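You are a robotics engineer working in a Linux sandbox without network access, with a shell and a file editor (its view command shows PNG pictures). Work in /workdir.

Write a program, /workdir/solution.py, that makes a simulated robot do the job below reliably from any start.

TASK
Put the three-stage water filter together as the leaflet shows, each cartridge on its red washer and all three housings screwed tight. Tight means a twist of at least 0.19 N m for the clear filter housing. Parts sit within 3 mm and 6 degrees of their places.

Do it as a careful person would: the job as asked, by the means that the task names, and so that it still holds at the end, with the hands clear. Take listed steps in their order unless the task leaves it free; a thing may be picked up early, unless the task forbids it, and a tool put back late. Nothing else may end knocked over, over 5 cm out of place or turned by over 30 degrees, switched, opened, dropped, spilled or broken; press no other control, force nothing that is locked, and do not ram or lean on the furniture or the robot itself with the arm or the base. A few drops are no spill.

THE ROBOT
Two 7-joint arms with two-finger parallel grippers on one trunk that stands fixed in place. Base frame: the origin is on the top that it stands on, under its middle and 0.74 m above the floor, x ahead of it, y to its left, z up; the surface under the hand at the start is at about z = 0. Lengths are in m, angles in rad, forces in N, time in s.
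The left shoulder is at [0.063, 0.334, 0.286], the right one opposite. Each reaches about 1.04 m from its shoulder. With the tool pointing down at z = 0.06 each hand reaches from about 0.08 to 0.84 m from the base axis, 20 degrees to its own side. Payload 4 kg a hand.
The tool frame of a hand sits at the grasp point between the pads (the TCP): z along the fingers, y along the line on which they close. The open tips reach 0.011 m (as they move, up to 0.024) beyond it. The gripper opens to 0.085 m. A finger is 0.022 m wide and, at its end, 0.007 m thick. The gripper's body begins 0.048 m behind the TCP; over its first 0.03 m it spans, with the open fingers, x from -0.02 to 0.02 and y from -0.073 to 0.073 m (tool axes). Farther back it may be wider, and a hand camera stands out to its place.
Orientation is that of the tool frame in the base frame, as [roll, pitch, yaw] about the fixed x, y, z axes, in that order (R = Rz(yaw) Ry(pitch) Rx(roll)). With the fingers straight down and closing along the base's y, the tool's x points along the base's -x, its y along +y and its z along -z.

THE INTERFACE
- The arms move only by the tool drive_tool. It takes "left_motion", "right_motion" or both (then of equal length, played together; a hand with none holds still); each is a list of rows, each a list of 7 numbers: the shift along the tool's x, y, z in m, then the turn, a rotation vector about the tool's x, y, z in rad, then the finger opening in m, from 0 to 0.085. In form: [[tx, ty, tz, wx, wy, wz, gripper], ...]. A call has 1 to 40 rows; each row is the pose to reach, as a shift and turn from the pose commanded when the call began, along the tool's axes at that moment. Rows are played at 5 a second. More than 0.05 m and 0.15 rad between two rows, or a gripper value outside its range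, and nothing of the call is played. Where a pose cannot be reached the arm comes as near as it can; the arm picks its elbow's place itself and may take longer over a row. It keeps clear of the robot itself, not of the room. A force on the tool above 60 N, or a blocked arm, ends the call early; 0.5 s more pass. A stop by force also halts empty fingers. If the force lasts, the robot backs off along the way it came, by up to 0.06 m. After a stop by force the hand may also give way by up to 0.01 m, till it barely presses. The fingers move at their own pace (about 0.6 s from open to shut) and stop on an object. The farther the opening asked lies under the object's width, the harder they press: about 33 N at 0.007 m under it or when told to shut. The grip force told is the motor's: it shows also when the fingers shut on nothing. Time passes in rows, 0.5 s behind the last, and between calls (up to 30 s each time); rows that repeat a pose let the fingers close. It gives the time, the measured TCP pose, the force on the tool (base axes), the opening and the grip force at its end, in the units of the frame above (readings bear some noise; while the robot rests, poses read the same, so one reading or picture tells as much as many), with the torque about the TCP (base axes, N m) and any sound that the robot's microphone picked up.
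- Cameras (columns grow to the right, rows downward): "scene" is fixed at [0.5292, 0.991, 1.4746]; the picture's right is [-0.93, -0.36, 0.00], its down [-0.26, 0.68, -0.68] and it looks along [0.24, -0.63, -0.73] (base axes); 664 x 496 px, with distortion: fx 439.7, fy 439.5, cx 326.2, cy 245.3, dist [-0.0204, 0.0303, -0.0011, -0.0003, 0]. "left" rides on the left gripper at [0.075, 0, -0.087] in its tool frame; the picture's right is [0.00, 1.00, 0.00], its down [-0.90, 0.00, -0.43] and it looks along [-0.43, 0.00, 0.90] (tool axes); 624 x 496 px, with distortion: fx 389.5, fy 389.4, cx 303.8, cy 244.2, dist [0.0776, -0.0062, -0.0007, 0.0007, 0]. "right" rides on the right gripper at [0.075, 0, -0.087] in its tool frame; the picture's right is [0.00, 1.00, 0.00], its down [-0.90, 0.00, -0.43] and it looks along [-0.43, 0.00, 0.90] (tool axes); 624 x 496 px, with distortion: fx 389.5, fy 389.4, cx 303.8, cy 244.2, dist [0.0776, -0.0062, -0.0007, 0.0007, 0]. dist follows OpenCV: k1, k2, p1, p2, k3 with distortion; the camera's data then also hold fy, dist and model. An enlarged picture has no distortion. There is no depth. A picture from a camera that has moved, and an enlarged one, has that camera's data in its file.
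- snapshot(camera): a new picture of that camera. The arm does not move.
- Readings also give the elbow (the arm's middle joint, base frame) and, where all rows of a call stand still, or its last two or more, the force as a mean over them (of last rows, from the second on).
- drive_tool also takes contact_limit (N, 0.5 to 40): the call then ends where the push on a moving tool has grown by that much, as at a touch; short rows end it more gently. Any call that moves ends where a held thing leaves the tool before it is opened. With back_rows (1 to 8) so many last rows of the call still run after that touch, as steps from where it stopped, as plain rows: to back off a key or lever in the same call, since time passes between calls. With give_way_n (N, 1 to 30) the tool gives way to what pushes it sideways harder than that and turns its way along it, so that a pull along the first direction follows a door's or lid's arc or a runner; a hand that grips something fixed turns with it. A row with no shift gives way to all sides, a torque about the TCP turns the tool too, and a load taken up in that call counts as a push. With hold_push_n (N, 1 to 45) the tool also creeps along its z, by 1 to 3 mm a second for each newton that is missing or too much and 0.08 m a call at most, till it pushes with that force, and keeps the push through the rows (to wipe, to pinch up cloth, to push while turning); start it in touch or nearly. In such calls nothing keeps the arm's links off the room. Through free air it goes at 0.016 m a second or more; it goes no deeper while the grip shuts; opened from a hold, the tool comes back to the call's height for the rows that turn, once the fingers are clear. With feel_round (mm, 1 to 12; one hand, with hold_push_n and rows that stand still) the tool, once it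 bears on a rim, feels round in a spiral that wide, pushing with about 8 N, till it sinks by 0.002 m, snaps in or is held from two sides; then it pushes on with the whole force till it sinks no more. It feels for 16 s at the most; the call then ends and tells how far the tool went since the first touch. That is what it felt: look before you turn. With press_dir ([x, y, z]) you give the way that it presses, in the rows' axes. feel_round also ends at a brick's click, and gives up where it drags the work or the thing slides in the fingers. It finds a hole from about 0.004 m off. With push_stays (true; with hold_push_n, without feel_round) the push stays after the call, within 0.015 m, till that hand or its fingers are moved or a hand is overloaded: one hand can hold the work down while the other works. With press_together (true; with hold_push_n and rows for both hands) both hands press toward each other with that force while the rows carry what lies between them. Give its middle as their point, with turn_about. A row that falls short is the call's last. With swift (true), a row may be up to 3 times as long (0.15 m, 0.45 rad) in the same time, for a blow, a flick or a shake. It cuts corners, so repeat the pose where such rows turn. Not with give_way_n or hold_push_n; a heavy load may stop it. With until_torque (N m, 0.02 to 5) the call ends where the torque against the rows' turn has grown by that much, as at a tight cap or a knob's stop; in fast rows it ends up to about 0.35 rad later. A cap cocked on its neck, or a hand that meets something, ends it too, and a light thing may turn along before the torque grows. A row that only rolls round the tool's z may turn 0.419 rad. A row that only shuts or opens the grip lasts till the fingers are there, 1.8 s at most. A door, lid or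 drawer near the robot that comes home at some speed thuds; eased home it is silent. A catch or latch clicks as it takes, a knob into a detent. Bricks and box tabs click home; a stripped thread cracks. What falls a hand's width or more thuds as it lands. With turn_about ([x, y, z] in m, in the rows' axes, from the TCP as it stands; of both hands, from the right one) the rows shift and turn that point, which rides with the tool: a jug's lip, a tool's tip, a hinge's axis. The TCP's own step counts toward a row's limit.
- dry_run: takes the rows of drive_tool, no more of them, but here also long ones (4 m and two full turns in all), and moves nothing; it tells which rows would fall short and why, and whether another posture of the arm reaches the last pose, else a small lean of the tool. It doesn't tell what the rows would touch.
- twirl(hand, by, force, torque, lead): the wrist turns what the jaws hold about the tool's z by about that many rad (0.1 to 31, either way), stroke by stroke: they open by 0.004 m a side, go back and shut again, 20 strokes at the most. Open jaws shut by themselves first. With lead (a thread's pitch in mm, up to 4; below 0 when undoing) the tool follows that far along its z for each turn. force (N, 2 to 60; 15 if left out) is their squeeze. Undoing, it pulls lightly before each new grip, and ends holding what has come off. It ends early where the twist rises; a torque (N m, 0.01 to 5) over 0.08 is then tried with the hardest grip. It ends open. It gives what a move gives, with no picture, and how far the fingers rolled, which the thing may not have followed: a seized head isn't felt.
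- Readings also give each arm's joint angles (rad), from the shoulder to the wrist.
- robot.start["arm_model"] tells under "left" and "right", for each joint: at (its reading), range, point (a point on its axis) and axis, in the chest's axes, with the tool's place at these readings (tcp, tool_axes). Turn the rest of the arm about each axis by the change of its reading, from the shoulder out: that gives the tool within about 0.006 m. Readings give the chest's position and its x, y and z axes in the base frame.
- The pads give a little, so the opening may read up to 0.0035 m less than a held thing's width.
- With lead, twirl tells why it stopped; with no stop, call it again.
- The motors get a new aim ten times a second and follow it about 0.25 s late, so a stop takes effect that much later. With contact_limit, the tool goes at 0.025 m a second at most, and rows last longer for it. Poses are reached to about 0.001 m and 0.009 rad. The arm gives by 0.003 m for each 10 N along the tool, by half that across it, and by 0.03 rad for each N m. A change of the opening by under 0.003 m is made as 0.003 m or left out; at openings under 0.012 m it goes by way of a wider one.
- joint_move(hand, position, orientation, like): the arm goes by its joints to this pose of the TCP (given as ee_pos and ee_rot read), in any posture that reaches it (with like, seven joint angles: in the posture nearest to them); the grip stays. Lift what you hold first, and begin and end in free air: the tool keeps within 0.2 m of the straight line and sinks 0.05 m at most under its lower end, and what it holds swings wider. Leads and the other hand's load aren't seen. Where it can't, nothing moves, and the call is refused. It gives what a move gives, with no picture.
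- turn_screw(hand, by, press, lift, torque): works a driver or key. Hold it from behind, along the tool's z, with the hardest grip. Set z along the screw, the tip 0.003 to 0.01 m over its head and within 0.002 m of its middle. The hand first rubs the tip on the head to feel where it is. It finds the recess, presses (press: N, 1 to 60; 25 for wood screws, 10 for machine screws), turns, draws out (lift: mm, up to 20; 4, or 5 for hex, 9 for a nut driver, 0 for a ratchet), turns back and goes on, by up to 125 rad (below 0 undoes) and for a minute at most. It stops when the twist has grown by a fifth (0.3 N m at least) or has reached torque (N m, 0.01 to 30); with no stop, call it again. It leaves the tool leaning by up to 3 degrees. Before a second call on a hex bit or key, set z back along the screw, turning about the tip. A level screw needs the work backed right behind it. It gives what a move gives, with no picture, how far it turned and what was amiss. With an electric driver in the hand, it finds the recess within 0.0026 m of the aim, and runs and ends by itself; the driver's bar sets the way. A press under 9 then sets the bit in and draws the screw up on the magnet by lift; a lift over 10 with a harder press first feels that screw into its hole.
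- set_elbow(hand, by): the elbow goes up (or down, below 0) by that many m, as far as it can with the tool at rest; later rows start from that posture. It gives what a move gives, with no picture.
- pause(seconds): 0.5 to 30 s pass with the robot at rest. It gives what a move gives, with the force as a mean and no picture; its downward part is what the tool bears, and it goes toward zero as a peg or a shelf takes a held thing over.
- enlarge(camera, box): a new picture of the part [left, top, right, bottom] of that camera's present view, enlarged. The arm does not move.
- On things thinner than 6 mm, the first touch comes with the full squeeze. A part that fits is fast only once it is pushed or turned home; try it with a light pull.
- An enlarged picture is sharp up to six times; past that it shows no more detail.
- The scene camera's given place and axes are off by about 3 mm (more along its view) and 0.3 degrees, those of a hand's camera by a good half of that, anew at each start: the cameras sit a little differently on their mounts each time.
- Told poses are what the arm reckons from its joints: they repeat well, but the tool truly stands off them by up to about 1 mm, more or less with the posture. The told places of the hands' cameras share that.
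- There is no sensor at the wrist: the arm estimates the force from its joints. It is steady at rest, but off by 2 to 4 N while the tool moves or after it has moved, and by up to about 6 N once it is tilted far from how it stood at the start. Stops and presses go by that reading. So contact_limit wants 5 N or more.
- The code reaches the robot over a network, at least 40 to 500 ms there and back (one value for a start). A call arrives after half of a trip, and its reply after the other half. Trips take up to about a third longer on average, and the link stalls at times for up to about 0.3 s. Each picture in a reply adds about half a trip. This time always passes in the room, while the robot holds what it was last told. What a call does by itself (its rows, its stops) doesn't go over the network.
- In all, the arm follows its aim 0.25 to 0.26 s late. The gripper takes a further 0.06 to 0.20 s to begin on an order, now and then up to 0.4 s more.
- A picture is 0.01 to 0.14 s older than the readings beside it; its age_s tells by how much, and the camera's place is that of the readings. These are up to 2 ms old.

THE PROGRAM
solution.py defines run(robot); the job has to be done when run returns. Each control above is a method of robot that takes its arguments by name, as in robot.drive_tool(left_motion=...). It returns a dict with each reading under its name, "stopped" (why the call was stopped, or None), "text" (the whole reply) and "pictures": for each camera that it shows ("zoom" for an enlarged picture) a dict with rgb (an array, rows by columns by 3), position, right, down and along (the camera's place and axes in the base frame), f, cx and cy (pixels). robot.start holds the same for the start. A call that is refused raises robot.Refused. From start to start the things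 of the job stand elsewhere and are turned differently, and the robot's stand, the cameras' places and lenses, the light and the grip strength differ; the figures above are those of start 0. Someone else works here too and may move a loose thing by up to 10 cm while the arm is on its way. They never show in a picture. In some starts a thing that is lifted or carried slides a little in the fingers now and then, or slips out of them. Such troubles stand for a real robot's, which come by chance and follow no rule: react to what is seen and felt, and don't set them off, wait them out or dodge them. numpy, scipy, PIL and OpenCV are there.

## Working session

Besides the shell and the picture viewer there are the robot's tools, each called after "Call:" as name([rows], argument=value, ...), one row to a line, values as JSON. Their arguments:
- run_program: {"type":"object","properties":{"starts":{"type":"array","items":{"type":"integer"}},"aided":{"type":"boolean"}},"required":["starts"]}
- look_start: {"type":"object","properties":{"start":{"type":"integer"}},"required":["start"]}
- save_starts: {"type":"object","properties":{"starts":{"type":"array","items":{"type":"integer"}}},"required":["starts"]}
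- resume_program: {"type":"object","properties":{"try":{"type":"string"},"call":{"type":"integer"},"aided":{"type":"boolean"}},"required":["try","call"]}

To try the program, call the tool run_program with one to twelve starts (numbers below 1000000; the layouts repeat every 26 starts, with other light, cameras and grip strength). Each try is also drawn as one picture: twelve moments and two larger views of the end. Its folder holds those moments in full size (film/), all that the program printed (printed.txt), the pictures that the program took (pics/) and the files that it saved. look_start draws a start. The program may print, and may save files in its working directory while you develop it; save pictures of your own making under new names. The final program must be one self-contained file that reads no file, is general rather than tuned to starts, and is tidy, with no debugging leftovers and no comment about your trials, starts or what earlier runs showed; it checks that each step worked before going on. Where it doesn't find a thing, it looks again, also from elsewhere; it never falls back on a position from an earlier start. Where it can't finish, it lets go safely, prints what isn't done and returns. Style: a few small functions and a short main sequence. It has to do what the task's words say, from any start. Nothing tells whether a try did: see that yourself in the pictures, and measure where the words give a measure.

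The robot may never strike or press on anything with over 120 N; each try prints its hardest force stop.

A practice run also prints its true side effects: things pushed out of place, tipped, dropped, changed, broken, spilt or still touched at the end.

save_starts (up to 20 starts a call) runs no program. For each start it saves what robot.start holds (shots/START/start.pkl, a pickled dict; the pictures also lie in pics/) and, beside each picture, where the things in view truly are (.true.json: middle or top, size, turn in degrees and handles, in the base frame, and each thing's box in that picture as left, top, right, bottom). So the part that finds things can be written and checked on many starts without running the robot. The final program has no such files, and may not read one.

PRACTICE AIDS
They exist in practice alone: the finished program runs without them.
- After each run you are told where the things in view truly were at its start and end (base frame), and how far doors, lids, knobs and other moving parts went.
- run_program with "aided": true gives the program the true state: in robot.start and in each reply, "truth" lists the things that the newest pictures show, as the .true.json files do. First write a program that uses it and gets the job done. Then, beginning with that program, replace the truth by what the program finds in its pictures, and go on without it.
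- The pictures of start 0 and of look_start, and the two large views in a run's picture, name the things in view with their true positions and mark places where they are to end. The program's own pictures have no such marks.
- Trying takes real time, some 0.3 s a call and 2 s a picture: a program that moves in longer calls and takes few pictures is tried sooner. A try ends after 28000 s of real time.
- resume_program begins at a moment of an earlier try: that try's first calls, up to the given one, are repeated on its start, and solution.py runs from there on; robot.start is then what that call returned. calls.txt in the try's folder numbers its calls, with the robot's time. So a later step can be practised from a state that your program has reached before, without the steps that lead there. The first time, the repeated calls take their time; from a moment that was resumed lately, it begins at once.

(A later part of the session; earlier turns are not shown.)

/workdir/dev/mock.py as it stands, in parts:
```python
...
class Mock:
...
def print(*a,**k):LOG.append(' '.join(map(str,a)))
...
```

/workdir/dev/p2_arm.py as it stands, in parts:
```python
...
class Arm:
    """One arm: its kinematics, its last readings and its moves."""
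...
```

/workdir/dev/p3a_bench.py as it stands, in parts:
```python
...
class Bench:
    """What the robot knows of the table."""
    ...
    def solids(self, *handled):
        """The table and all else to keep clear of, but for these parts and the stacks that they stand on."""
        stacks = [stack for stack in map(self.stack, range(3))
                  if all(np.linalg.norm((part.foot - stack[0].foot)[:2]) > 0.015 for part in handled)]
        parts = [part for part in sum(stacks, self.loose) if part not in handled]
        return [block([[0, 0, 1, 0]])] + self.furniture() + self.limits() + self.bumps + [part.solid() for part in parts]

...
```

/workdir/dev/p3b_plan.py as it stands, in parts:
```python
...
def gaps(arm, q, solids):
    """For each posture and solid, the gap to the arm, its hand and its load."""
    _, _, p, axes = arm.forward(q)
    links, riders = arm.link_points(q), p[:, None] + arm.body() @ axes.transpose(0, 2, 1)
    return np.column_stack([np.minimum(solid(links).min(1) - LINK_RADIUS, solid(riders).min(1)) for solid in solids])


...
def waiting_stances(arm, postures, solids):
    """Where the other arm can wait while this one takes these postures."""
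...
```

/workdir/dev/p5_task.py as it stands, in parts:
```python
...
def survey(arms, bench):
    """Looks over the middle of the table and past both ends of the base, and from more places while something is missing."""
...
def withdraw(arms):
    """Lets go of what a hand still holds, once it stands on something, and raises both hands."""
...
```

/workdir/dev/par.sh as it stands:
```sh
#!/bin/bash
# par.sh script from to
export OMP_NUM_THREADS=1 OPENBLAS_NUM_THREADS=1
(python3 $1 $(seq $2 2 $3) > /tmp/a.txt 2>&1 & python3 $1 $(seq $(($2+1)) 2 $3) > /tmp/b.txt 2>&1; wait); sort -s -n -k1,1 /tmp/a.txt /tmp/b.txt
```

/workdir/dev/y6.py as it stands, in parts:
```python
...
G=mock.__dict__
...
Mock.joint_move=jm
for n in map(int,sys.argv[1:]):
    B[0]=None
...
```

```bash
cd /workdir/dev; cat > z5.py <<'E'
import re
S=open('y6.py').read()
S=S.replace("for n in map(int,sys.argv[1:]):",'''_mr=G['make_room']
def mr(arm,postures,solids):
    idle=arm.other;W=list(waiting_stances(arm,postures,solids));q0=idle.q
    _mr(arm,postures,solids)
    if B[0]:print('   room',arm.side,len(W),'moved' if idle.q is not q0 else 'stays',idle.p.round(2),(gaps(arm,postures,idle.solids(idle.q))*1e3).round().tolist(),arm.p.round(2),(gaps(idle,idle.q,arm.solids(arm.q))*1e3).round())
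G['make_room']=mr
_tr=G['travel']
def tr(arm,goal,solids):
    try:_tr(arm,goal,solids)
    except Trouble as e:
        print('   FAIL',e,[f.name for f in traceback.extract_stack()][-2],(arm.q-goal).round(1),(gaps(arm,np.array([arm.q,goal]),arm.other.solids(arm.other.q))*1e3).round().tolist());raise
G['travel']=tr
G['ATTEMPTS']=2
for n in map(int,sys.argv[1:]):''')
exec(S)
E
export OMP_NUM_THREADS=1 OPENBLAS_NUM_THREADS=1; (KS=5 timeout 300 python3 -W ignore z5.py 3 > /tmp/a.txt 2>&1 & KS=3 timeout 300 python3 -W ignore z5.py 6 > /tmp/b.txt 2>&1; wait); for f in /tmp/a.txt /tmp/b.txt; do head -9 $f | cut -c1-230; echo; done
```

```text
   FAIL the left arm does not get on (no free way) look_round [ 1.8  0.6  2.  -0.3  0.1 -0.   0.2] [[489.0, 389.0, 169.0, 146.0], [380.0, 297.0, 198.0, 166.0]]
   room right 4 stays [0.43 0.14 0.39] [[142.0, 118.0, 100.0, -15.0], [118.0, 68.0, 103.0, 45.0]] [ 0.25 -0.49  0.39] [[489. 429. 419. 512.]]
   FAIL the right arm does not get on (refused: 3 16) approach [ 0.  -0.3 -0.1  0.2 -0.2  0.3 -0. ] [[139.0, 83.0, 54.0, 50.0], [148.0, 118.0, 100.0, -15.0]]
   FAIL the left arm does not get on (refused: 3 -20) make_room [-0.2  0.1 -0.4 -0.1 -0.  -0.  -3.4] [[489.0, 278.0, -8.0, -22.0], [542.0, 317.0, 42.0, 12.0]]
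   room left 64 moved [ 0.52 -0.4   0.4 ] [[287.0, 245.0, 248.0, 273.0]] [0.43 0.14 0.39] [[624. 482. 409. 379.]]
   room right 21 stays [ 0.3  -0.01  0.39] [[578.0, 390.0, 292.0, 260.0]] [ 0.52 -0.4   0.4 ] [[287. 239. 248. 278.]]
   room right 4 stays [ 0.3  -0.01  0.39] [[142.0, 134.0, 37.0, -59.0], [82.0, 77.0, 43.0, -26.0]] [ 0.25 -0.49  0.39] [[287. 256. 295. 312.]]
   FAIL the right arm does not get on (refused: 3 18) approach [-1.9 -0.9 -1.4  1.  -0.1 -0.2 -4. ] [[419.0, 315.0, 135.0, 25.0], [148.0, 134.0, 37.0, -59.0]]
3 5 NO [0.325 0.206] 41 [('layr', 0, 0.7, 0.3), ('layr', 0, 1.0, 0.3)] ['right  (refused: 3 16).', ' left  (refused: 3 -20).', 'right  (refused: 3 18)'] low 26 73s 

   FAIL the left arm does not get on (no free way) look_round [ 1.7  0.6  1.9 -0.3  0.1 -0.   0.1] [[489.0, 389.0, 169.0, 146.0], [394.0, 311.0, 210.0, 177.0]]
   room right 4 stays [0.43 0.14 0.39] [[50.0, -1.0, 116.0, 142.0], [287.0, 259.0, 114.0, -131.0]] [ 0.25 -0.48  0.39] [[489. 428. 418. 496.]]
   FAIL the right arm does not get on (refused: 1 9) approach [ 0.  -0.1 -0.   0.1 -0.  -0.   0. ] [[76.0, 22.0, 111.0, 146.0], [50.0, -1.0, 116.0, 142.0]]
   room left 72 moved [ 0.25 -0.12  0.4 ] [[477.0, 425.0, 164.0, 133.0]] [0.43 0.14 0.39] [[401. 256. 192. 170.]]
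   room right 27 stays [0.43 0.14 0.39] [[485.0, 309.0, 178.0, 123.0]] [ 0.25 -0.12  0.4 ] [[482. 425. 164. 133.]]
   room left 72 stays [ 0.42 -0.15  0.39] [[356.0, 311.0, 210.0, 147.0]] [0.43 0.14 0.39] [[477. 309. 178. 118.]]
   FAIL the left arm does not get on (no free way) look_round [ 2.   0.7  2.3 -0.3 -0.1  0.   0.2] [[482.0, 355.0, 167.0, 117.0], [356.0, 311.0, 210.0, 159.0]]
   room right 27 stays [0.43 0.14 0.39] [[576.0, 361.0, 368.0, 456.0]] [ 0.42 -0.15  0.39] [[482. 355. 167. 117.]]
   room right 4 stays [0.43 0.14 0.39] [[54.0, -28.0, 75.0, 143.0], [287.0, 243.0, 110.0, -134.0]] [ 0.25 -0.48  0.39] [[482. 371. 361. 471.]]
```

```bash
cd /workdir/dev; cat > z6.py <<'E'
from mock import *
import mock
from builtins import print
G=mock.__dict__;_r=G['route']
def r(arm,goal,solids):
    x=_r(arm,goal,solids)
    if not x:
        g=gaps(arm,np.linspace(arm.q,goal,9),solids)
        print(n,arm.side,[f.name for f in traceback.extract_stack()][-4:-1],arm.q.round(2),goal.round(2),(g.min(1)*1e3).round(),g.argmin(1),len(solids),flush=True)
    return x
G['route']=r
for n in map(int,sys.argv[1:]):
    m=Mock(n);arms=[Arm(m,'left'),Arm(m,'right')];arms[0].other,arms[1].other=arms[::-1];b=Bench();withdraw(arms);survey(arms,b)
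    if n==3:print(n,Mock(n).k['left'].q,arms[0].q,arms[1].q)
E
./par.sh z6.py 0 25 | cut -c1-260
```

```text
3 left ['survey', 'look_round', 'travel'] [ 1.02  0.26  0.76  1.35 -0.18  1.59 -1.85] [-0.76 -0.32 -1.2   1.64 -0.29  1.61 -2.01] [45. 23. 23.  3.  8. 13. 28. 50. 80.] [5 5 5 5 4 4 4 4 4] 13
3 [ 0.545  0.462 -0.172  1.076  0.079  1.609  2.444] [ 1.018  0.265  0.762  1.353 -0.181  1.595 -1.849] [-0.706 -0.154 -0.     1.732 -0.     1.564 -2.436]
4 left ['survey', 'look_round', 'travel'] [ 1.02  0.26  0.76  1.35 -0.18  1.59 -1.85] [-0.76 -0.31 -1.21  1.64 -0.29  1.61 -2.01] [45. 23. 23.  4.  8. 13. 28. 51. 80.] [5 5 5 5 4 4 4 4 4] 13
5 right ['survey', 'look_round', 'travel'] [ 1.02  0.26  0.76  1.35 -0.18  1.59 -1.85] [-0.98 -0.47 -1.28  1.58 -0.45  1.69 -1.9 ] [45. 23. 10. -2.  9. 25. 53. 85. 93.] [7 7 7 7 6 6 6 2 2] 13
6 left ['survey', 'look_round', 'travel'] [ 1.02  0.26  0.76  1.35 -0.18  1.59 -1.85] [-0.71 -0.32 -1.12  1.67 -0.29  1.62 -1.97] [45. 23. 23.  3.  8. 12. 26. 48. 77.] [5 5 5 5 4 4 4 4 4] 13
7 right ['survey', 'look_round', 'travel'] [ 1.02  0.26  0.76  1.35 -0.18  1.59 -1.85] [-0.78 -0.31 -1.23  1.63 -0.3   1.61 -2.02] [45. 23. 23.  4.  8. 14. 28. 52. 81.] [7 7 7 7 6 6 6 6 6] 13
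10 left ['survey', 'look_round', 'travel'] [ 1.02  0.26  0.76  1.35 -0.18  1.59 -1.85] [-0.75 -0.32 -1.19  1.65 -0.29  1.61 -2.  ] [45. 23. 23.  3.  8. 13. 27. 50. 79.] [5 5 5 5 4 4 4 4 4] 13
11 left ['survey', 'look_round', 'travel'] [ 1.02  0.26  0.76  1.35 -0.18  1.59 -1.85] [-0.77 -0.31 -1.23  1.64 -0.3   1.61 -2.02] [45. 23. 23.  4.  8. 13. 28. 51. 81.] [5 5 5 5 4 4 4 4 4] 13
13 left ['survey', 'look_round', 'travel'] [ 1.02  0.26  0.76  1.35 -0.18  1.6  -1.85] [-0.73 -0.32 -1.15  1.66 -0.29  1.62 -1.98] [45. 23. 24.  3.  8. 12. 27. 49. 78.] [5 5 5 5 4 4 4 4 4] 13
14 left ['survey', 'look_round', 'travel'] [ 1.02  0.26  0.76  1.35 -0.18  1.59 -1.85] [-0.78 -0.31 -1.23  1.63 -0.3   1.61 -2.02] [45. 23. 23.  4.  8. 14. 28. 52. 81.] [5 5 5 5 4 4 4 4 4] 13
15 left ['survey', 'look_round', 'travel'] [ 1.02  0.26  0.76  1.35 -0.18  1.59 -1.85] [-0.79 -0.31 -1.25  1.63 -0.3   1.61 -2.03] [45. 23. 23.  4.  8. 14. 29. 52. 82.] [5 5 5 5 4 4 4 4 4] 13
16 left ['survey', 'look_round', 'travel'] [ 1.02  0.26  0.76  1.35 -0.18  1.59 -1.85] [-0.8  -0.31 -1.27  1.62 -0.3   1.61 -2.04] [45. 23. 23.  4.  8. 14. 29. 53. 83.] [5 5 5 5 4 4 4 4 4] 13
18 right ['survey', 'look_round', 'travel'] [ 1.02  0.26  0.76  1.35 -0.18  1.6  -1.85] [-0.76 -0.31 -1.2   1.64 -0.29  1.61 -2.01] [45. 23. 23.  3.  8. 13. 27. 50. 80.] [7 7 7 7 6 6 6 6 6] 13
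19 right ['survey', 'look_round', 'travel'] [ 1.02  0.26  0.76  1.35 -0.18  1.6  -1.85] [-0.85 -0.31 -1.35  1.6  -0.31  1.61 -2.07] [45. 22. 23.  4.  8. 15. 31. 56. 87.] [7 7 7 7 6 6 6 6 6] 13
20 left ['survey', 'look_round', 'travel'] [ 1.02  0.26  0.76  1.35 -0.18  1.59 -1.85] [-0.82 -0.31 -1.29  1.61 -0.3   1.61 -2.05] [45. 22. 23.  4.  8. 14. 30. 54. 84.] [5 5 5 5 4 4 4 4 4] 13
21 right ['survey', 'look_round', 'travel'] [ 1.02  0.26  0.76  1.35 -0.18  1.59 -1.85] [-0.97 -0.47 -1.27  1.59 -0.45  1.69 -1.89] [45. 23. 10. -2.  8. 25. 52. 85. 92.] [7 7 7 7 6 6 6 2 2] 13
23 left ['survey', 'look_round', 'travel'] [ 1.02  0.26  0.76  1.35 -0.18  1.6  -1.85] [-0.72 -0.32 -1.13  1.66 -0.29  1.62 -1.97] [45. 23. 23.  3.  8. 12. 26. 49. 78.] [5 5 5 5 4 4 4 4 4] 13
24 left ['survey', 'look_round', 'travel'] [ 1.02  0.26  0.76  1.35 -0.18  1.59 -1.85] [-0.7  -0.32 -1.09  1.68 -0.28  1.62 -1.95] [45. 23. 23.  2.  7. 11. 25. 47. 76.] [5 5 5 5 4 4 4 4 4] 13
25 left ['survey', 'look_round', 'travel'] [ 1.02  0.26  0.76  1.35 -0.18  1.59 -1.85] [-0.76 -0.32 -1.2   1.64 -0.29  1.61 -2.01] [45. 23. 23.  4.  8. 13. 28. 50. 80.] [5 5 5 5 4 4 4 4 4] 13
```

```bash
cd /workdir/dev; ls; wc -l p*.py; cat build.sh; cat p2_arm.py
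```

```text
aid.py
build.sh
cal.py
cal2.py
cam.py
data.py
drop.py
e1.py
e2.py
e3.py
e4.py
e5.py
e6.py
e7.py
e8.py
e9.py
ed.py
f1.py
f2.py
f3.py
f4.py
f5.py
f6.py
g1.py
g2.py
g3.py
h1.py
h2.py
h3.py
h4.py
inject.py
k1.py
kin.py
layouts.pkl
layouts.py
lg.sh
lib0.py
log.py
lyingh.pkl
m1.py
m2.py
m3.py
mock.py
mont.py
old
p1_geo.py
p2_arm.py
p3a_bench.py
p3b_plan.py
p4a.py
p4b.py
p4c.py
p5_task.py
par.sh
r1.py
r2.py
r3.py
s1.py
seed1.py
seed2.py
seed3.py
shifts.pkl
t1.py
t2.py
t3.py
t4.py
t5.py
v1.py
v10.py
v11.py
v12.py
v13.py
v14.py
v2.py
v3.py
v4.py
v5.py
v6.py
v7.py
v8.py
v9.py
vd.py
vd2.py
w1.py
w2.py
w3.py
w4.py
w5.py
w6.py
w7.py
w8.py
w9.py
x1.py
y1.py
y2.py
y3.py
y4.py
y5.py
y6.py
y6s.py
y7.py
y8.py
y9.py
z1.py
z2.py
z3.py
z4.py
z5.py
z6.py
  153 p1_geo.py
  141 p2_arm.py
   65 p3a_bench.py
  205 p3b_plan.py
   56 p4a.py
  118 p4b.py
   98 p4c.py
  270 p5_task.py
 1106 total
#!/bin/bash
cd /workdir/dev; cat p1_geo.py p2_arm.py p3a_bench.py p3b_plan.py p4a.py p4b.py p4c.py p5_task.py "$@" > /workdir/solution.py; wc -l /workdir/solution.py


# ---------------------------------------------------------------- the arms

LINK_RADIUS, WIDE = 0.05, 0.085
SWIVELS = np.radians(np.arange(-75, 76, 15))


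def euler_zyz(axes):
    """Both sets of z, y, z joint angles that give these axes."""
    a = np.arctan2(axes[:, 1, 2], axes[:, 0, 2])
    b = np.arccos(np.clip(axes[:, 2, 2], -1, 1))
    c = np.arctan2(axes[:, 2, 1], -axes[:, 2, 0])
    return np.column_stack([a, b, c]), np.column_stack([a - np.copysign(np.pi, a), -b, c - np.copysign(np.pi, c)])


class Arm:
    """One arm: its kinematics, its last readings and its moves."""

    def __init__(self, robot, side):
        self.robot, self.side, self.outward = robot, side, Y if side == "left" else -Y
        model, chest = robot.start["arm_model"][side], np.array(robot.start["chest position"])
        self.joints = list(zip(np.array(model["point"]) + chest, unit(np.array(model["axis"])), model["at"]))
        self.tool = np.array(model["tcp"]) + chest, np.array(model["tool_axes"]).T
        self.low, self.high = np.array(model["range"]).T
        points, axes, tcp, tool = (v[0] for v in self.forward(np.zeros(7)))
        self.signs, self.stretched = np.sign(axes.sum(1)), tool
        self.shoulder = np.append(points[0, :2], points[1, 2])
        self.lengths = np.diff([*points[[1, 3, 5], 2], tcp[2]])
        self.opening, self.load, self.other, self.camera = WIDE, None, None, None
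        self.shunned = []  # postures that it failed to get to
        self.note(robot.start)

    def note(self, reply):
        """Takes over the readings of a reply; gives the reason if the call was stopped."""
        self.p = np.array(reply[self.side + "_ee_pos"])
        self.axes = Rotation.from_euler("xyz", reply[self.side + "_ee_rot"]).as_matrix()
        self.q = np.array(reply[self.side + "_joint angles"])
        self.width, self.twist = reply[self.side + "_width"], reply[self.side + "_wrist_torque"][2]
        return reply["stopped"]

    def forward(self, q):
        """Joint points, joint axes, TCP and tool axes for rows of joint angles."""
        q = np.atleast_2d(q)
        rotation, shift, points, axes = np.tile(np.eye(3), (len(q), 1, 1)), np.zeros((len(q), 3)), [], []
        for (point, axis, at), angles in zip(self.joints, q.T):
            points.append(rotation @ point + shift)
            axes.append(rotation @ axis)
            rotation = rotation @ turn(axis, angles - at)
            shift = points[-1] - rotation @ point
        return np.stack(points, 1), np.stack(axes, 1), rotation @ self.tool[0] + shift, rotation @ self.tool[1]

    def postures(self, p, axes):
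        """Rough joint angles for a tool pose, for each swing of the elbow; out of range where it is too far or near."""
        upper, fore, hand = self.lengths
        wrist = p - hand * axes[:, 2] - self.shoulder
        d = np.linalg.norm(wrist)
        bend = np.arccos(np.clip((d * d - upper ** 2 - fore ** 2) / (2 * upper * fore), -1, 1))
        lift = np.arctan2(fore * np.sin(bend), upper + fore * np.cos(bend))
        shoulder = turn(wrist / d, SWIVELS) @ turn(UP, heading(wrist)) @ turn(Y, np.arccos(wrist[2] / d) - lift)
        rest = (shoulder @ turn(Y, bend)).transpose(0, 2, 1) @ axes @ self.stretched.T
        return self.signs * np.vstack([np.column_stack([a, np.full(len(a), bend), b])
                                       for a, b in product(euler_zyz(shoulder), euler_zyz(rest))])

    def follow(self, q, p, axes):
        """The joint angles near q that give a tool pose exactly."""
        for _ in range(4):
            points, hinges, tcp, tool = (v[0] for v in self.forward(q))
            error = np.append(p - tcp, Rotation.from_matrix(axes @ tool.T).as_rotvec())
            jacobian = np.hstack([np.cross(hinges, tcp - points), hinges])
            q = q + jacobian @ np.linalg.solve(jacobian.T @ jacobian + 1e-4 * np.eye(6), error)
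        return q

    def slack(self, q):
        """How far the joints are from their ends, and the elbow from being stretched."""
        return np.minimum(np.minimum(q - self.low, self.high - q).min(-1), q[..., 3] - 0.35)

    def link_points(self, q):
        points, _, tcp, tool = self.forward(q)
        elbow, wrist = points[:, 3], points[:, 5]
        return np.stack([self.shoulder + s * (elbow - self.shoulder) for s in (0.75, 1)]
                        + [elbow + s * (wrist - elbow) for s in (0.25, 0.5, 0.75, 1)]
                        + [tcp - s * tool[:, :, 2] for s in (0.25, 0.2)], 1)

    def body(self):
        return np.vstack([hand_points(self.width), *([self.load.points()] if self.load else [])])

    def hold(self, part):
        """Notes how a part sits between the fingers, which centre it."""
        self.load = Part(part.kind, (part.foot - self.p) @ self.axes * [1, 0, 1], unit(part.axis @ self.axes * [1, 0, 1]))

    def held(self):
        return Part(self.load.kind, self.p + self.axes @ self.load.foot, self.axes @ self.load.axis)

    def holds(self, kind):
        return self.opening < self.width - 0.003 and abs(self.width - 2 * kind.radius) < 0.006

    def column(self):
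        return cylinder(self.shoulder * [1, 1, 0], self.shoulder + 0.05 * UP, LINK_RADIUS + 0.012)

    def solids(self, q):
        points, _, tcp, _ = (v[0] for v in self.forward(q))
        links = [(self.shoulder, points[3], LINK_RADIUS), (points[3], points[5], LINK_RADIUS), (points[5], tcp, 0.085)]
        return [self.column()] + [cylinder(a - 0.04 * unit(b - a), b + 0.04 * unit(b - a), r + 0.012) for a, b, r in links]

    def look(self):
        picture = self.robot.snapshot(camera=self.side)["pictures"][self.side]
        self.camera = self.camera or Camera(picture, self.p, self.axes)
        return View(self.camera, picture["rgb"], self.p, self.axes, self.width)

    def drive(self, rows, **limits):
        rows = [[float(v) for v in row] for row in rows]
        return self.note(self.robot.drive_tool(**{self.side + "_motion": rows}, **limits))

    def slide(self, p, axes=None, step=0.03, **limits):
        """Moves the tool in a straight line; gives the reason if it was stopped."""
        shift = self.axes.T @ (p - self.p)
        twist = np.zeros(3) if axes is None else Rotation.from_matrix(self.axes.T @ axes).as_rotvec()
        count = int(np.clip(np.ceil(max(np.linalg.norm(shift) / step, np.linalg.norm(twist) / 0.12)), 1, 40))
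        return self.drive([[*shift * i / count, *twist * i / count, self.opening] for i in range(1, count + 1)], **limits)

    def grip(self, opening):
        self.opening = opening
        return self.drive([[0] * 6 + [opening]])

    def spin(self, angle, down, **limits):
        """Turns the tool about one of its own directions, and follows the thread along it."""
        angles = np.linspace(0, angle, 2 + int(abs(angle) / (0.4 if down[2] > 0.999 else 0.14)))[1:]
        return self.drive([[*a * PITCH / (2 * np.pi) * down, *a * down, self.opening] for a in angles], **limits)

    def swing(self, q, halvings=2):
        """Goes to a posture by the joints, in halves if that is refused; gives the reason if it was stopped."""
        _, _, p, axes = (v[0] for v in self.forward(q))
        orientation = Rotation.from_matrix(axes).as_euler("xyz")
        try:
            return self.note(self.robot.joint_move(hand=self.side, position=p.tolist(),
                                                   orientation=orientation.tolist(), like=q.tolist()))
        except self.robot.Refused as refusal:
            if not halvings:
                return f"refused: {refusal}"
        return self.swing((self.q + q) / 2, halvings - 1) or self.swing(q, halvings - 1)
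```

```bash
cd /workdir/dev; cat p3a_bench.py p3b_plan.py
```

```text
# ---------------------------------------------------------------- what stands where

# The robot's mast, and the unseen room behind it
REAR = [cylinder([0.02, 0, 0], [0.02, 0, 0.1], 0.065), cylinder([0.005, 0, 0.08], [-0.165, 0, 0.85], 0.03), block([[1, 0, 0, -0.2]])]
PLATE = np.array(list(product((-0.16, 0.16), (-0.055, 0.055), (0, BASE_TOP))))
LEAFLET = np.array([(x, y, z) for x, z in ((0.1, 0), (-0.1, 0), (-0.05, 0.27)) for y in (-0.215, 0.215)])


def beyond(point, direction):
    """The room past a point, which the robot has not looked at; it may use a little more low down and beside its shoulders."""
    normal, offset = -direction, -point @ direction
    return [block([[*normal, offset - 0.04]]), block([[*normal, offset], [-1, 0, 0, -0.18], [0, 0, -1, -0.28]])]


@dataclass
class Bench:
    """What the robot knows of the table."""
    base: np.ndarray = None  # (x, y, yaw)
    leaflet: np.ndarray = None  # (x, y, yaw)
    loose: list = field(default_factory=list)
    homes: list = field(default_factory=list)  # the parts as they waited on their trays
    bumps: list = field(default_factory=list)  # solids where a fingertip met something unseen
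    fitted: list = field(default_factory=list)  # the steps that are done
    turned: list = field(default_factory=lambda: [0.0] * 3)  # how far each housing is screwed on
    tight: list = field(default_factory=list)  # the stages that are screwed down

    def seated(self, kind, stage):
        sunk = PITCH * min(self.turned[stage], THREAD) / (2 * np.pi) if kind is HOUSING else 0
        return Part(kind, placed(self.base, np.array([SOCKETS[stage], 0, kind.seat - sunk])))

    def stack(self, stage):
        """The socket of a stage and what is fitted on it."""
        return [self.seated(kind, stage) for kind, s in [(SOCKET, stage)] + self.fitted if s == stage]

    def limits(self):
        """The room past the two trays."""
        housings, others = (np.mean([home.foot for home in self.homes if (home.kind is HOUSING) == flag], 0) * [1, 1, 0]
                            for flag in (True, False))
        row = unit(others - housings)
        return beyond(others + 0.225 * row, row) + beyond(housings - 0.33 * row, -row)

    def furniture(self):
        leaflet = [[0, 1, 0, 0.215], [0, -1, 0, 0.215], [0.876, 0, 0.483, 0.089], [-0.985, 0, 0.171, 0.1], [0, 0, 1, 0.27]]
        return REAR + [box(PLATE[0], PLATE[-1], self.base), box([0.125, -0.063, 0], [0.139, 0.028, 0.213], self.base),
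                       block(leaflet, self.leaflet)]

    def solids(self, *handled):
        """The table and all else to keep clear of, but for these parts and the stacks that they stand on."""
        stacks = [stack for stack in map(self.stack, range(3))
                  if all(np.linalg.norm((part.foot - stack[0].foot)[:2]) > 0.015 for part in handled)]
        parts = [part for part in sum(stacks, self.loose) if part not in handled]
        return [block([[0, 0, 1, 0]])] + self.furniture() + self.limits() + self.bumps + [part.solid() for part in parts]

    def has_room(self, part):
        return clearance(np.vstack([part.points(), part.middle]), self.solids()[1:]) > 0.004

    def free_places(self, kind):
        """Where a part may be stood: on its tray, or on the table behind the trays."""
        behind = placed([0, 0, self.base[2]], 0.2 * Y)
        behind *= np.sign(behind[:2] @ (self.leaflet - self.base)[:2])
        feet = [home.foot for home in self.homes if home.kind.rest == kind.rest]
        feet += [home.foot * [1, 1, 0] + behind for home in self.homes if WASHER not in (home.kind, kind)]
        return [Part(kind, foot) for foot in feet if self.has_room(Part(kind, foot))]


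# ---------------------------------------------------------------- planning

YAWS = np.radians(np.arange(0, 360, 15))
TILTS = np.radians([0, 10, -10, 20, -20, 30, -30, -40])
LYING_TILTS = np.radians([45, -45, 60, -60, -75, -90, 90, 120, -120, 135, -135])
# Where an idle hand may wait, as (ahead, outward, height, pitch)
WAITING_POSES = [*product((0.25, 0.4, 0.52), (0.12, 0.25, 0.4, 0.55, 0.66), [0.4], [0]), *product((0.28, 0.45), (0.2, 0.33), [0.65], [-0.9])]
LIFT, STROKE_OPENING = 0.12, 0.066
BUDGETS = (6.5, 9, np.inf)  # a stance costs the more the nearer it comes to things and to the joints' ends, and the more it leans
Stance = namedtuple("Stance", "cost p axes q")  # the tool's pose at the work, and the posture from which it comes there
Plan = namedtuple("Plan", "arm part target pick put")


def gaps(arm, q, solids):
    """For each posture and solid, the gap to the arm, its hand and its load."""
    _, _, p, axes = arm.forward(q)
    links, riders = arm.link_points(q), p[:, None] + arm.body() @ axes.transpose(0, 2, 1)
    return np.column_stack([np.minimum(solid(links).min(1) - LINK_RADIUS, solid(riders).min(1)) for solid in solids])


def route(arm, goal, solids):
    """Postures that lead from the present one to the goal in straight, free joint moves; none if none are found."""
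    need = np.minimum(0.025, gaps(arm, np.array([arm.q, goal]), solids).min(0) - 0.003)

    def free(a, b):
        q = np.linspace(a, b, 3 + int(np.abs(b - a) @ [30, 30, 20, 20, 12, 12, 4]))
        return all((gaps(arm, part, solids) >= need).all() for part in (q[::6], q))

    def shortened(path):
        last = next(i for i in range(len(path) - 1, 0, -1) if i == 1 or free(path[0], path[i]))
        return [path[last]] + (shortened(path[last:]) if last < len(path) - 1 else [])

    if free(arm.q, goal):
        return [goal]
    random, trees = np.random.default_rng(0), ([[arm.q]], [[goal]])
    vias = arm.q + random.random((1500, 1)) * (goal - arm.q) + random.normal(0, np.linspace(0.1, 0.8, 1500)[:, None], (1500, 7))
    for via in vias[(arm.slack(vias) > 0.05) & (gaps(arm, vias, solids) >= need).all(1)]:
        nearest = [min(tree, key=lambda path: np.linalg.norm(path[-1] - via)) for tree in trees]
        joined = [free(path[-1], via) for path in nearest]
        if all(joined):
            return shortened(nearest[0] + [via] + nearest[1][::-1])
        if any(joined):
            trees[joined[1]].append(nearest[joined[1]] + [via])
    return []


def travel(arm, goal, solids):
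    """Takes the arm along a free route, in pieces short enough for joint_move to run them straight."""
    def fail(reason):
        arm.shunned.append(goal)
        raise Trouble(f"the {arm.side} arm does not get on ({reason})")

    start = arm.q
    for end in route(arm, goal, solids + [arm.column()] + arm.other.solids(arm.other.q)) or fail("no free way"):
        pieces = 1 + int(np.linalg.norm((end - start) * [1, 1, 1, 1, 1, 1, 0.7]) / 1.15)
        for q in np.linspace(start, end, pieces + 1)[1:]:
            stopped = arm.swing(q)
            if stopped or np.abs(arm.q - q).max() > 1:
                fail(stopped or "it took another posture")
        start = end


def waiting_stances(arm, postures, solids):
    """Where the other arm can wait while this one takes these postures."""
    idle = arm.other
    for (x, y, z, pitch), yaw in product(WAITING_POSES, YAWS[::6]):
        stance = best_stance(idle, [(x * X + y * idle.outward + z * UP, turn(Y, pitch) @ downward(yaw))], solids, idle.q)
        if stance and gaps(idle, stance.q, solids).min() > 0.01 and gaps(arm, postures, idle.solids(stance.q)).min() > 0.022:
            yield stance


def make_room(arm, postures, solids):
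    """Takes the other arm up and out of the space that this one is about to sweep."""
    def cost(stance):
        return stance.cost + 150 * (np.maximum(0.15 - gaps(idle, stance.q, swept), 0) ** 2).sum()

    idle = arm.other
    swept = [solid for a, b in zip([arm.q] + postures, postures) for q in np.linspace(a, b, 3) for solid in arm.solids(q)]
    if gaps(idle, idle.q, swept).min() > 0.08:
        return
    for stance in sorted(waiting_stances(arm, postures, solids), key=cost)[:6]:
        if route(idle, stance.q, solids + [idle.column()] + arm.solids(arm.q)):
            return travel(idle, stance.q, solids)


def best_stance(arm, poses, solids, near):
    """The best way for the arm to pass through these tool poses; None if there is none."""
    q = np.array([arm.postures(p, axes) for p, axes in poses])
    slack = np.minimum(arm.slack(q).min(0), np.abs(q[..., 5]).min(0) + 0.1)
    steady = (np.abs(np.diff(q[..., :6], axis=0)) < 0.9).all((0, 2)) & (np.abs(np.diff(q[..., 6], axis=0)) < 2).all(0)
    usable = np.flatnonzero((slack > 0.06) & steady)
    if not len(usable):
        return None
    links = arm.link_points(q[:, usable].reshape(-1, 7)).reshape(len(poses), len(usable), -1, 3)
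    gap = np.min([solid(links).min((0, 2)) for solid in solids + [arm.other.column()]], 0) - LINK_RADIUS
    cost = (6 * np.maximum(0.35 - slack[usable], 0) + 30 * np.maximum(0.05 - gap, 0) + 0.4 * np.abs(SWIVELS[usable % len(SWIVELS)])
            + 2 * np.maximum(np.abs(q[0, usable, 2]) - 1.3, 0) + np.abs(q[0, usable] - near) @ [0.1, 0.1, 0.1, 0.1, 0.1, 0.1, 0.05]
            + sum(3 * (np.abs(q[0, usable] - bad).max(1) < 0.4) for bad in arm.shunned) + np.where(gap > 0.01, 0, np.inf))
    best = cost.argmin()
    return Stance(cost[best], *poses[-1], q[0, usable[best]]) if gap[best] > 0.01 else None


def from_above(kind, axes):
    return [LIFT * UP]


def past_camera(kind, axes):
    """Shifts from a part's seat that lead to where the camera sees the socket past, or through, the part in the hand."""
    side = unit(axes[:, 0] * [1, 1, 0])
    aside = 0 if kind is HOUSING else 0.038 + 0.045 * axes[:, 2] @ side
    return [(kind.entry + rise) * UP - aside * side for rise in (0.04, 0)]


def work_stance(arm, part, grasp, way, solids, near, budget):
    """The best stance within a budget for holding a part at its pose with a grasp (tilt, depth), coming by way(kind, axes)."""
    hand, outline, stances = hand_points(2 * part.kind.radius + part.kind.play), part.points(), []
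    for axes in leaning(part.axis) @ downward(YAWS + heading(part.axis), grasp[0]):
        lean = np.arccos(np.clip(-axes[2, 2], -1, 1))
        cost = 1.5 * lean + 4 * max(lean - 0.8, 0)
        if abs(axes[2, 1]) > 0.1 or lean > 1.6 or cost > budget:
            continue
        p, shifts = part.grasp_place(axes, grasp[1]), way(part.kind, axes)
        fingers = p + hand @ axes.T
        off_ground = fingers + np.outer(np.clip(outline[:, 2].min() + 0.012 - fingers[:, 2], 0, 0.016), UP)
        gap = min([clearance(off_ground, solids + [arm.column(), arm.other.column()])]
                  + [clearance(np.vstack([fingers, outline]) + shift, solids) for shift in shifts])
        stance = gap > 0.003 and best_stance(arm, [(p + shift, axes) for shift in [*shifts, 0]], solids, near)
        if stance:
            stances.append(stance._replace(cost=cost + stance.cost + 150 * max(0.012 - gap, 0) + 10 * max(0.04 - gap, 0)))
    return min((stance for stance in stances if stance.cost < budget), key=lambda stance: stance.cost, default=None)


def grasps(part):
    """The ways to grip a part, as (tilt against its axis, depth under its top)."""
    if part.lying:
        return product(LYING_TILTS, part.kind.height * np.array([0.2, 0.33, 0.46, 0.62, 0.8]))
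    return product(TILTS[:3] if part.kind is WASHER and not part.at_rest else TILTS, [part.kind.depth])


def can_carry(plan, solids):
    """Whether the other arm can keep out of the way, and a free route leads from stance to stance with the part in the hand."""
    ghost = copy(plan.arm)
    ghost.q, ghost.p, ghost.axes, ghost.width = plan.pick.q, plan.pick.p, plan.pick.axes, 2 * plan.part.kind.radius
    ghost.hold(plan.part)
    return (any(waiting_stances(ghost, [plan.pick.q, plan.put.q], solids))
            and route(ghost, plan.put.q, solids + [ghost.column(), ghost.other.column()]))


def plan_move(arms, bench, part, target, way, budget):
    """The best arm and stances within a budget for taking a part to a target with one grasp; None if there are none."""
    best = None
    for grasp, arm in product(grasps(part), arms):
        pick = work_stance(arm, part, grasp, from_above, bench.solids(part), arm.q, budget)
        put = pick and work_stance(arm, target, grasp, way, bench.solids(part, target), pick.q, budget - pick.cost)
        plan = Plan(arm, part, target, pick, put)
        if put and can_carry(plan, bench.solids(part)):
            budget, best = pick.cost + put.cost, plan
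    return best


def stopovers(arms, bench, part, seat, budget):
    """Poses from which a part gets to its seat: standing at a free place, or else lying there so that it can be stood up."""
    if not plan_move(arms, bench, part, part, from_above, 2 * budget):
        return
    bench = replace(bench, loose=[other for other in bench.loose if other is not part])
    places = [place for place in bench.free_places(part.kind) if plan_move(arms, bench, place, seat, past_camera, budget)]
    places.sort(key=lambda place: np.linalg.norm(place.foot - part.foot))
    yield from places
    for place, axis in product(places if part.lying else [], circle(1, 0, 8)):
        laid = Part(part.kind, place.foot + part.kind.radius * UP - part.kind.height / 2 * axis, axis)
        if bench.has_room(laid) and plan_move(arms, bench, laid, place, from_above, budget - 1):
            yield laid


def plan_fit(arms, bench, seat):
    """A plan that takes a part to its seat or else, as a toppled one needs, a step nearer to that; easy moves come first."""
    parts = sorted((part for part in bench.loose if part.kind is seat.kind), key=lambda part: np.linalg.norm(part.foot - seat.foot))
    direct = ((part, seat, past_camera, np.inf) for part in parts if not part.lying)
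    indirect = ((part, stopover, from_above, budget) for budget, part in product(BUDGETS, parts)
                for stopover in stopovers(arms, bench, part, seat, budget))
    for move in chain(direct, indirect):
        plan = plan_move(arms, bench, *move)
        if plan:
            return plan
    raise Trouble(f"neither arm can take the {seat.kind.name} to its socket")


def plan_strokes(arms, bench, housing):
    """The arm that screws a housing down, the angle of its strokes and the stance at which they begin."""
    solids, columns, options = bench.solids(housing), [arm.column() for arm in arms], []
    p = housing.grasp_place(downward(0), HOUSING.depth)
    for tilt in TILTS[:3]:
        gap = np.array([clearance(p + hand_points(STROKE_OPENING) @ axes.T, solids + columns) for axes in downward(YAWS, tilt)])
        for arm, steps, first in product(arms, (10, 8, 6, 4), range(len(YAWS))):
            sweep = first - np.arange(steps + 1)
            poses = [(p + rise * UP, downward(YAWS[i], tilt)) for rise, i in [(0.055, first), *product([0], sweep[::2])]]
            stance = gap[sweep].min() > 0.003 and best_stance(arm, poses, solids, arm.q)
            if stance:
                cost = stance.cost + 8 / steps + 150 * max(0.007 - gap[sweep].min(), 0)
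                options.append((cost, arm, steps * YAWS[1], stance._replace(axes=poses[0][1])))
        if options:
            return min(options, key=lambda option: option[0])[1:]
    raise Trouble("neither arm can turn the housing")
```

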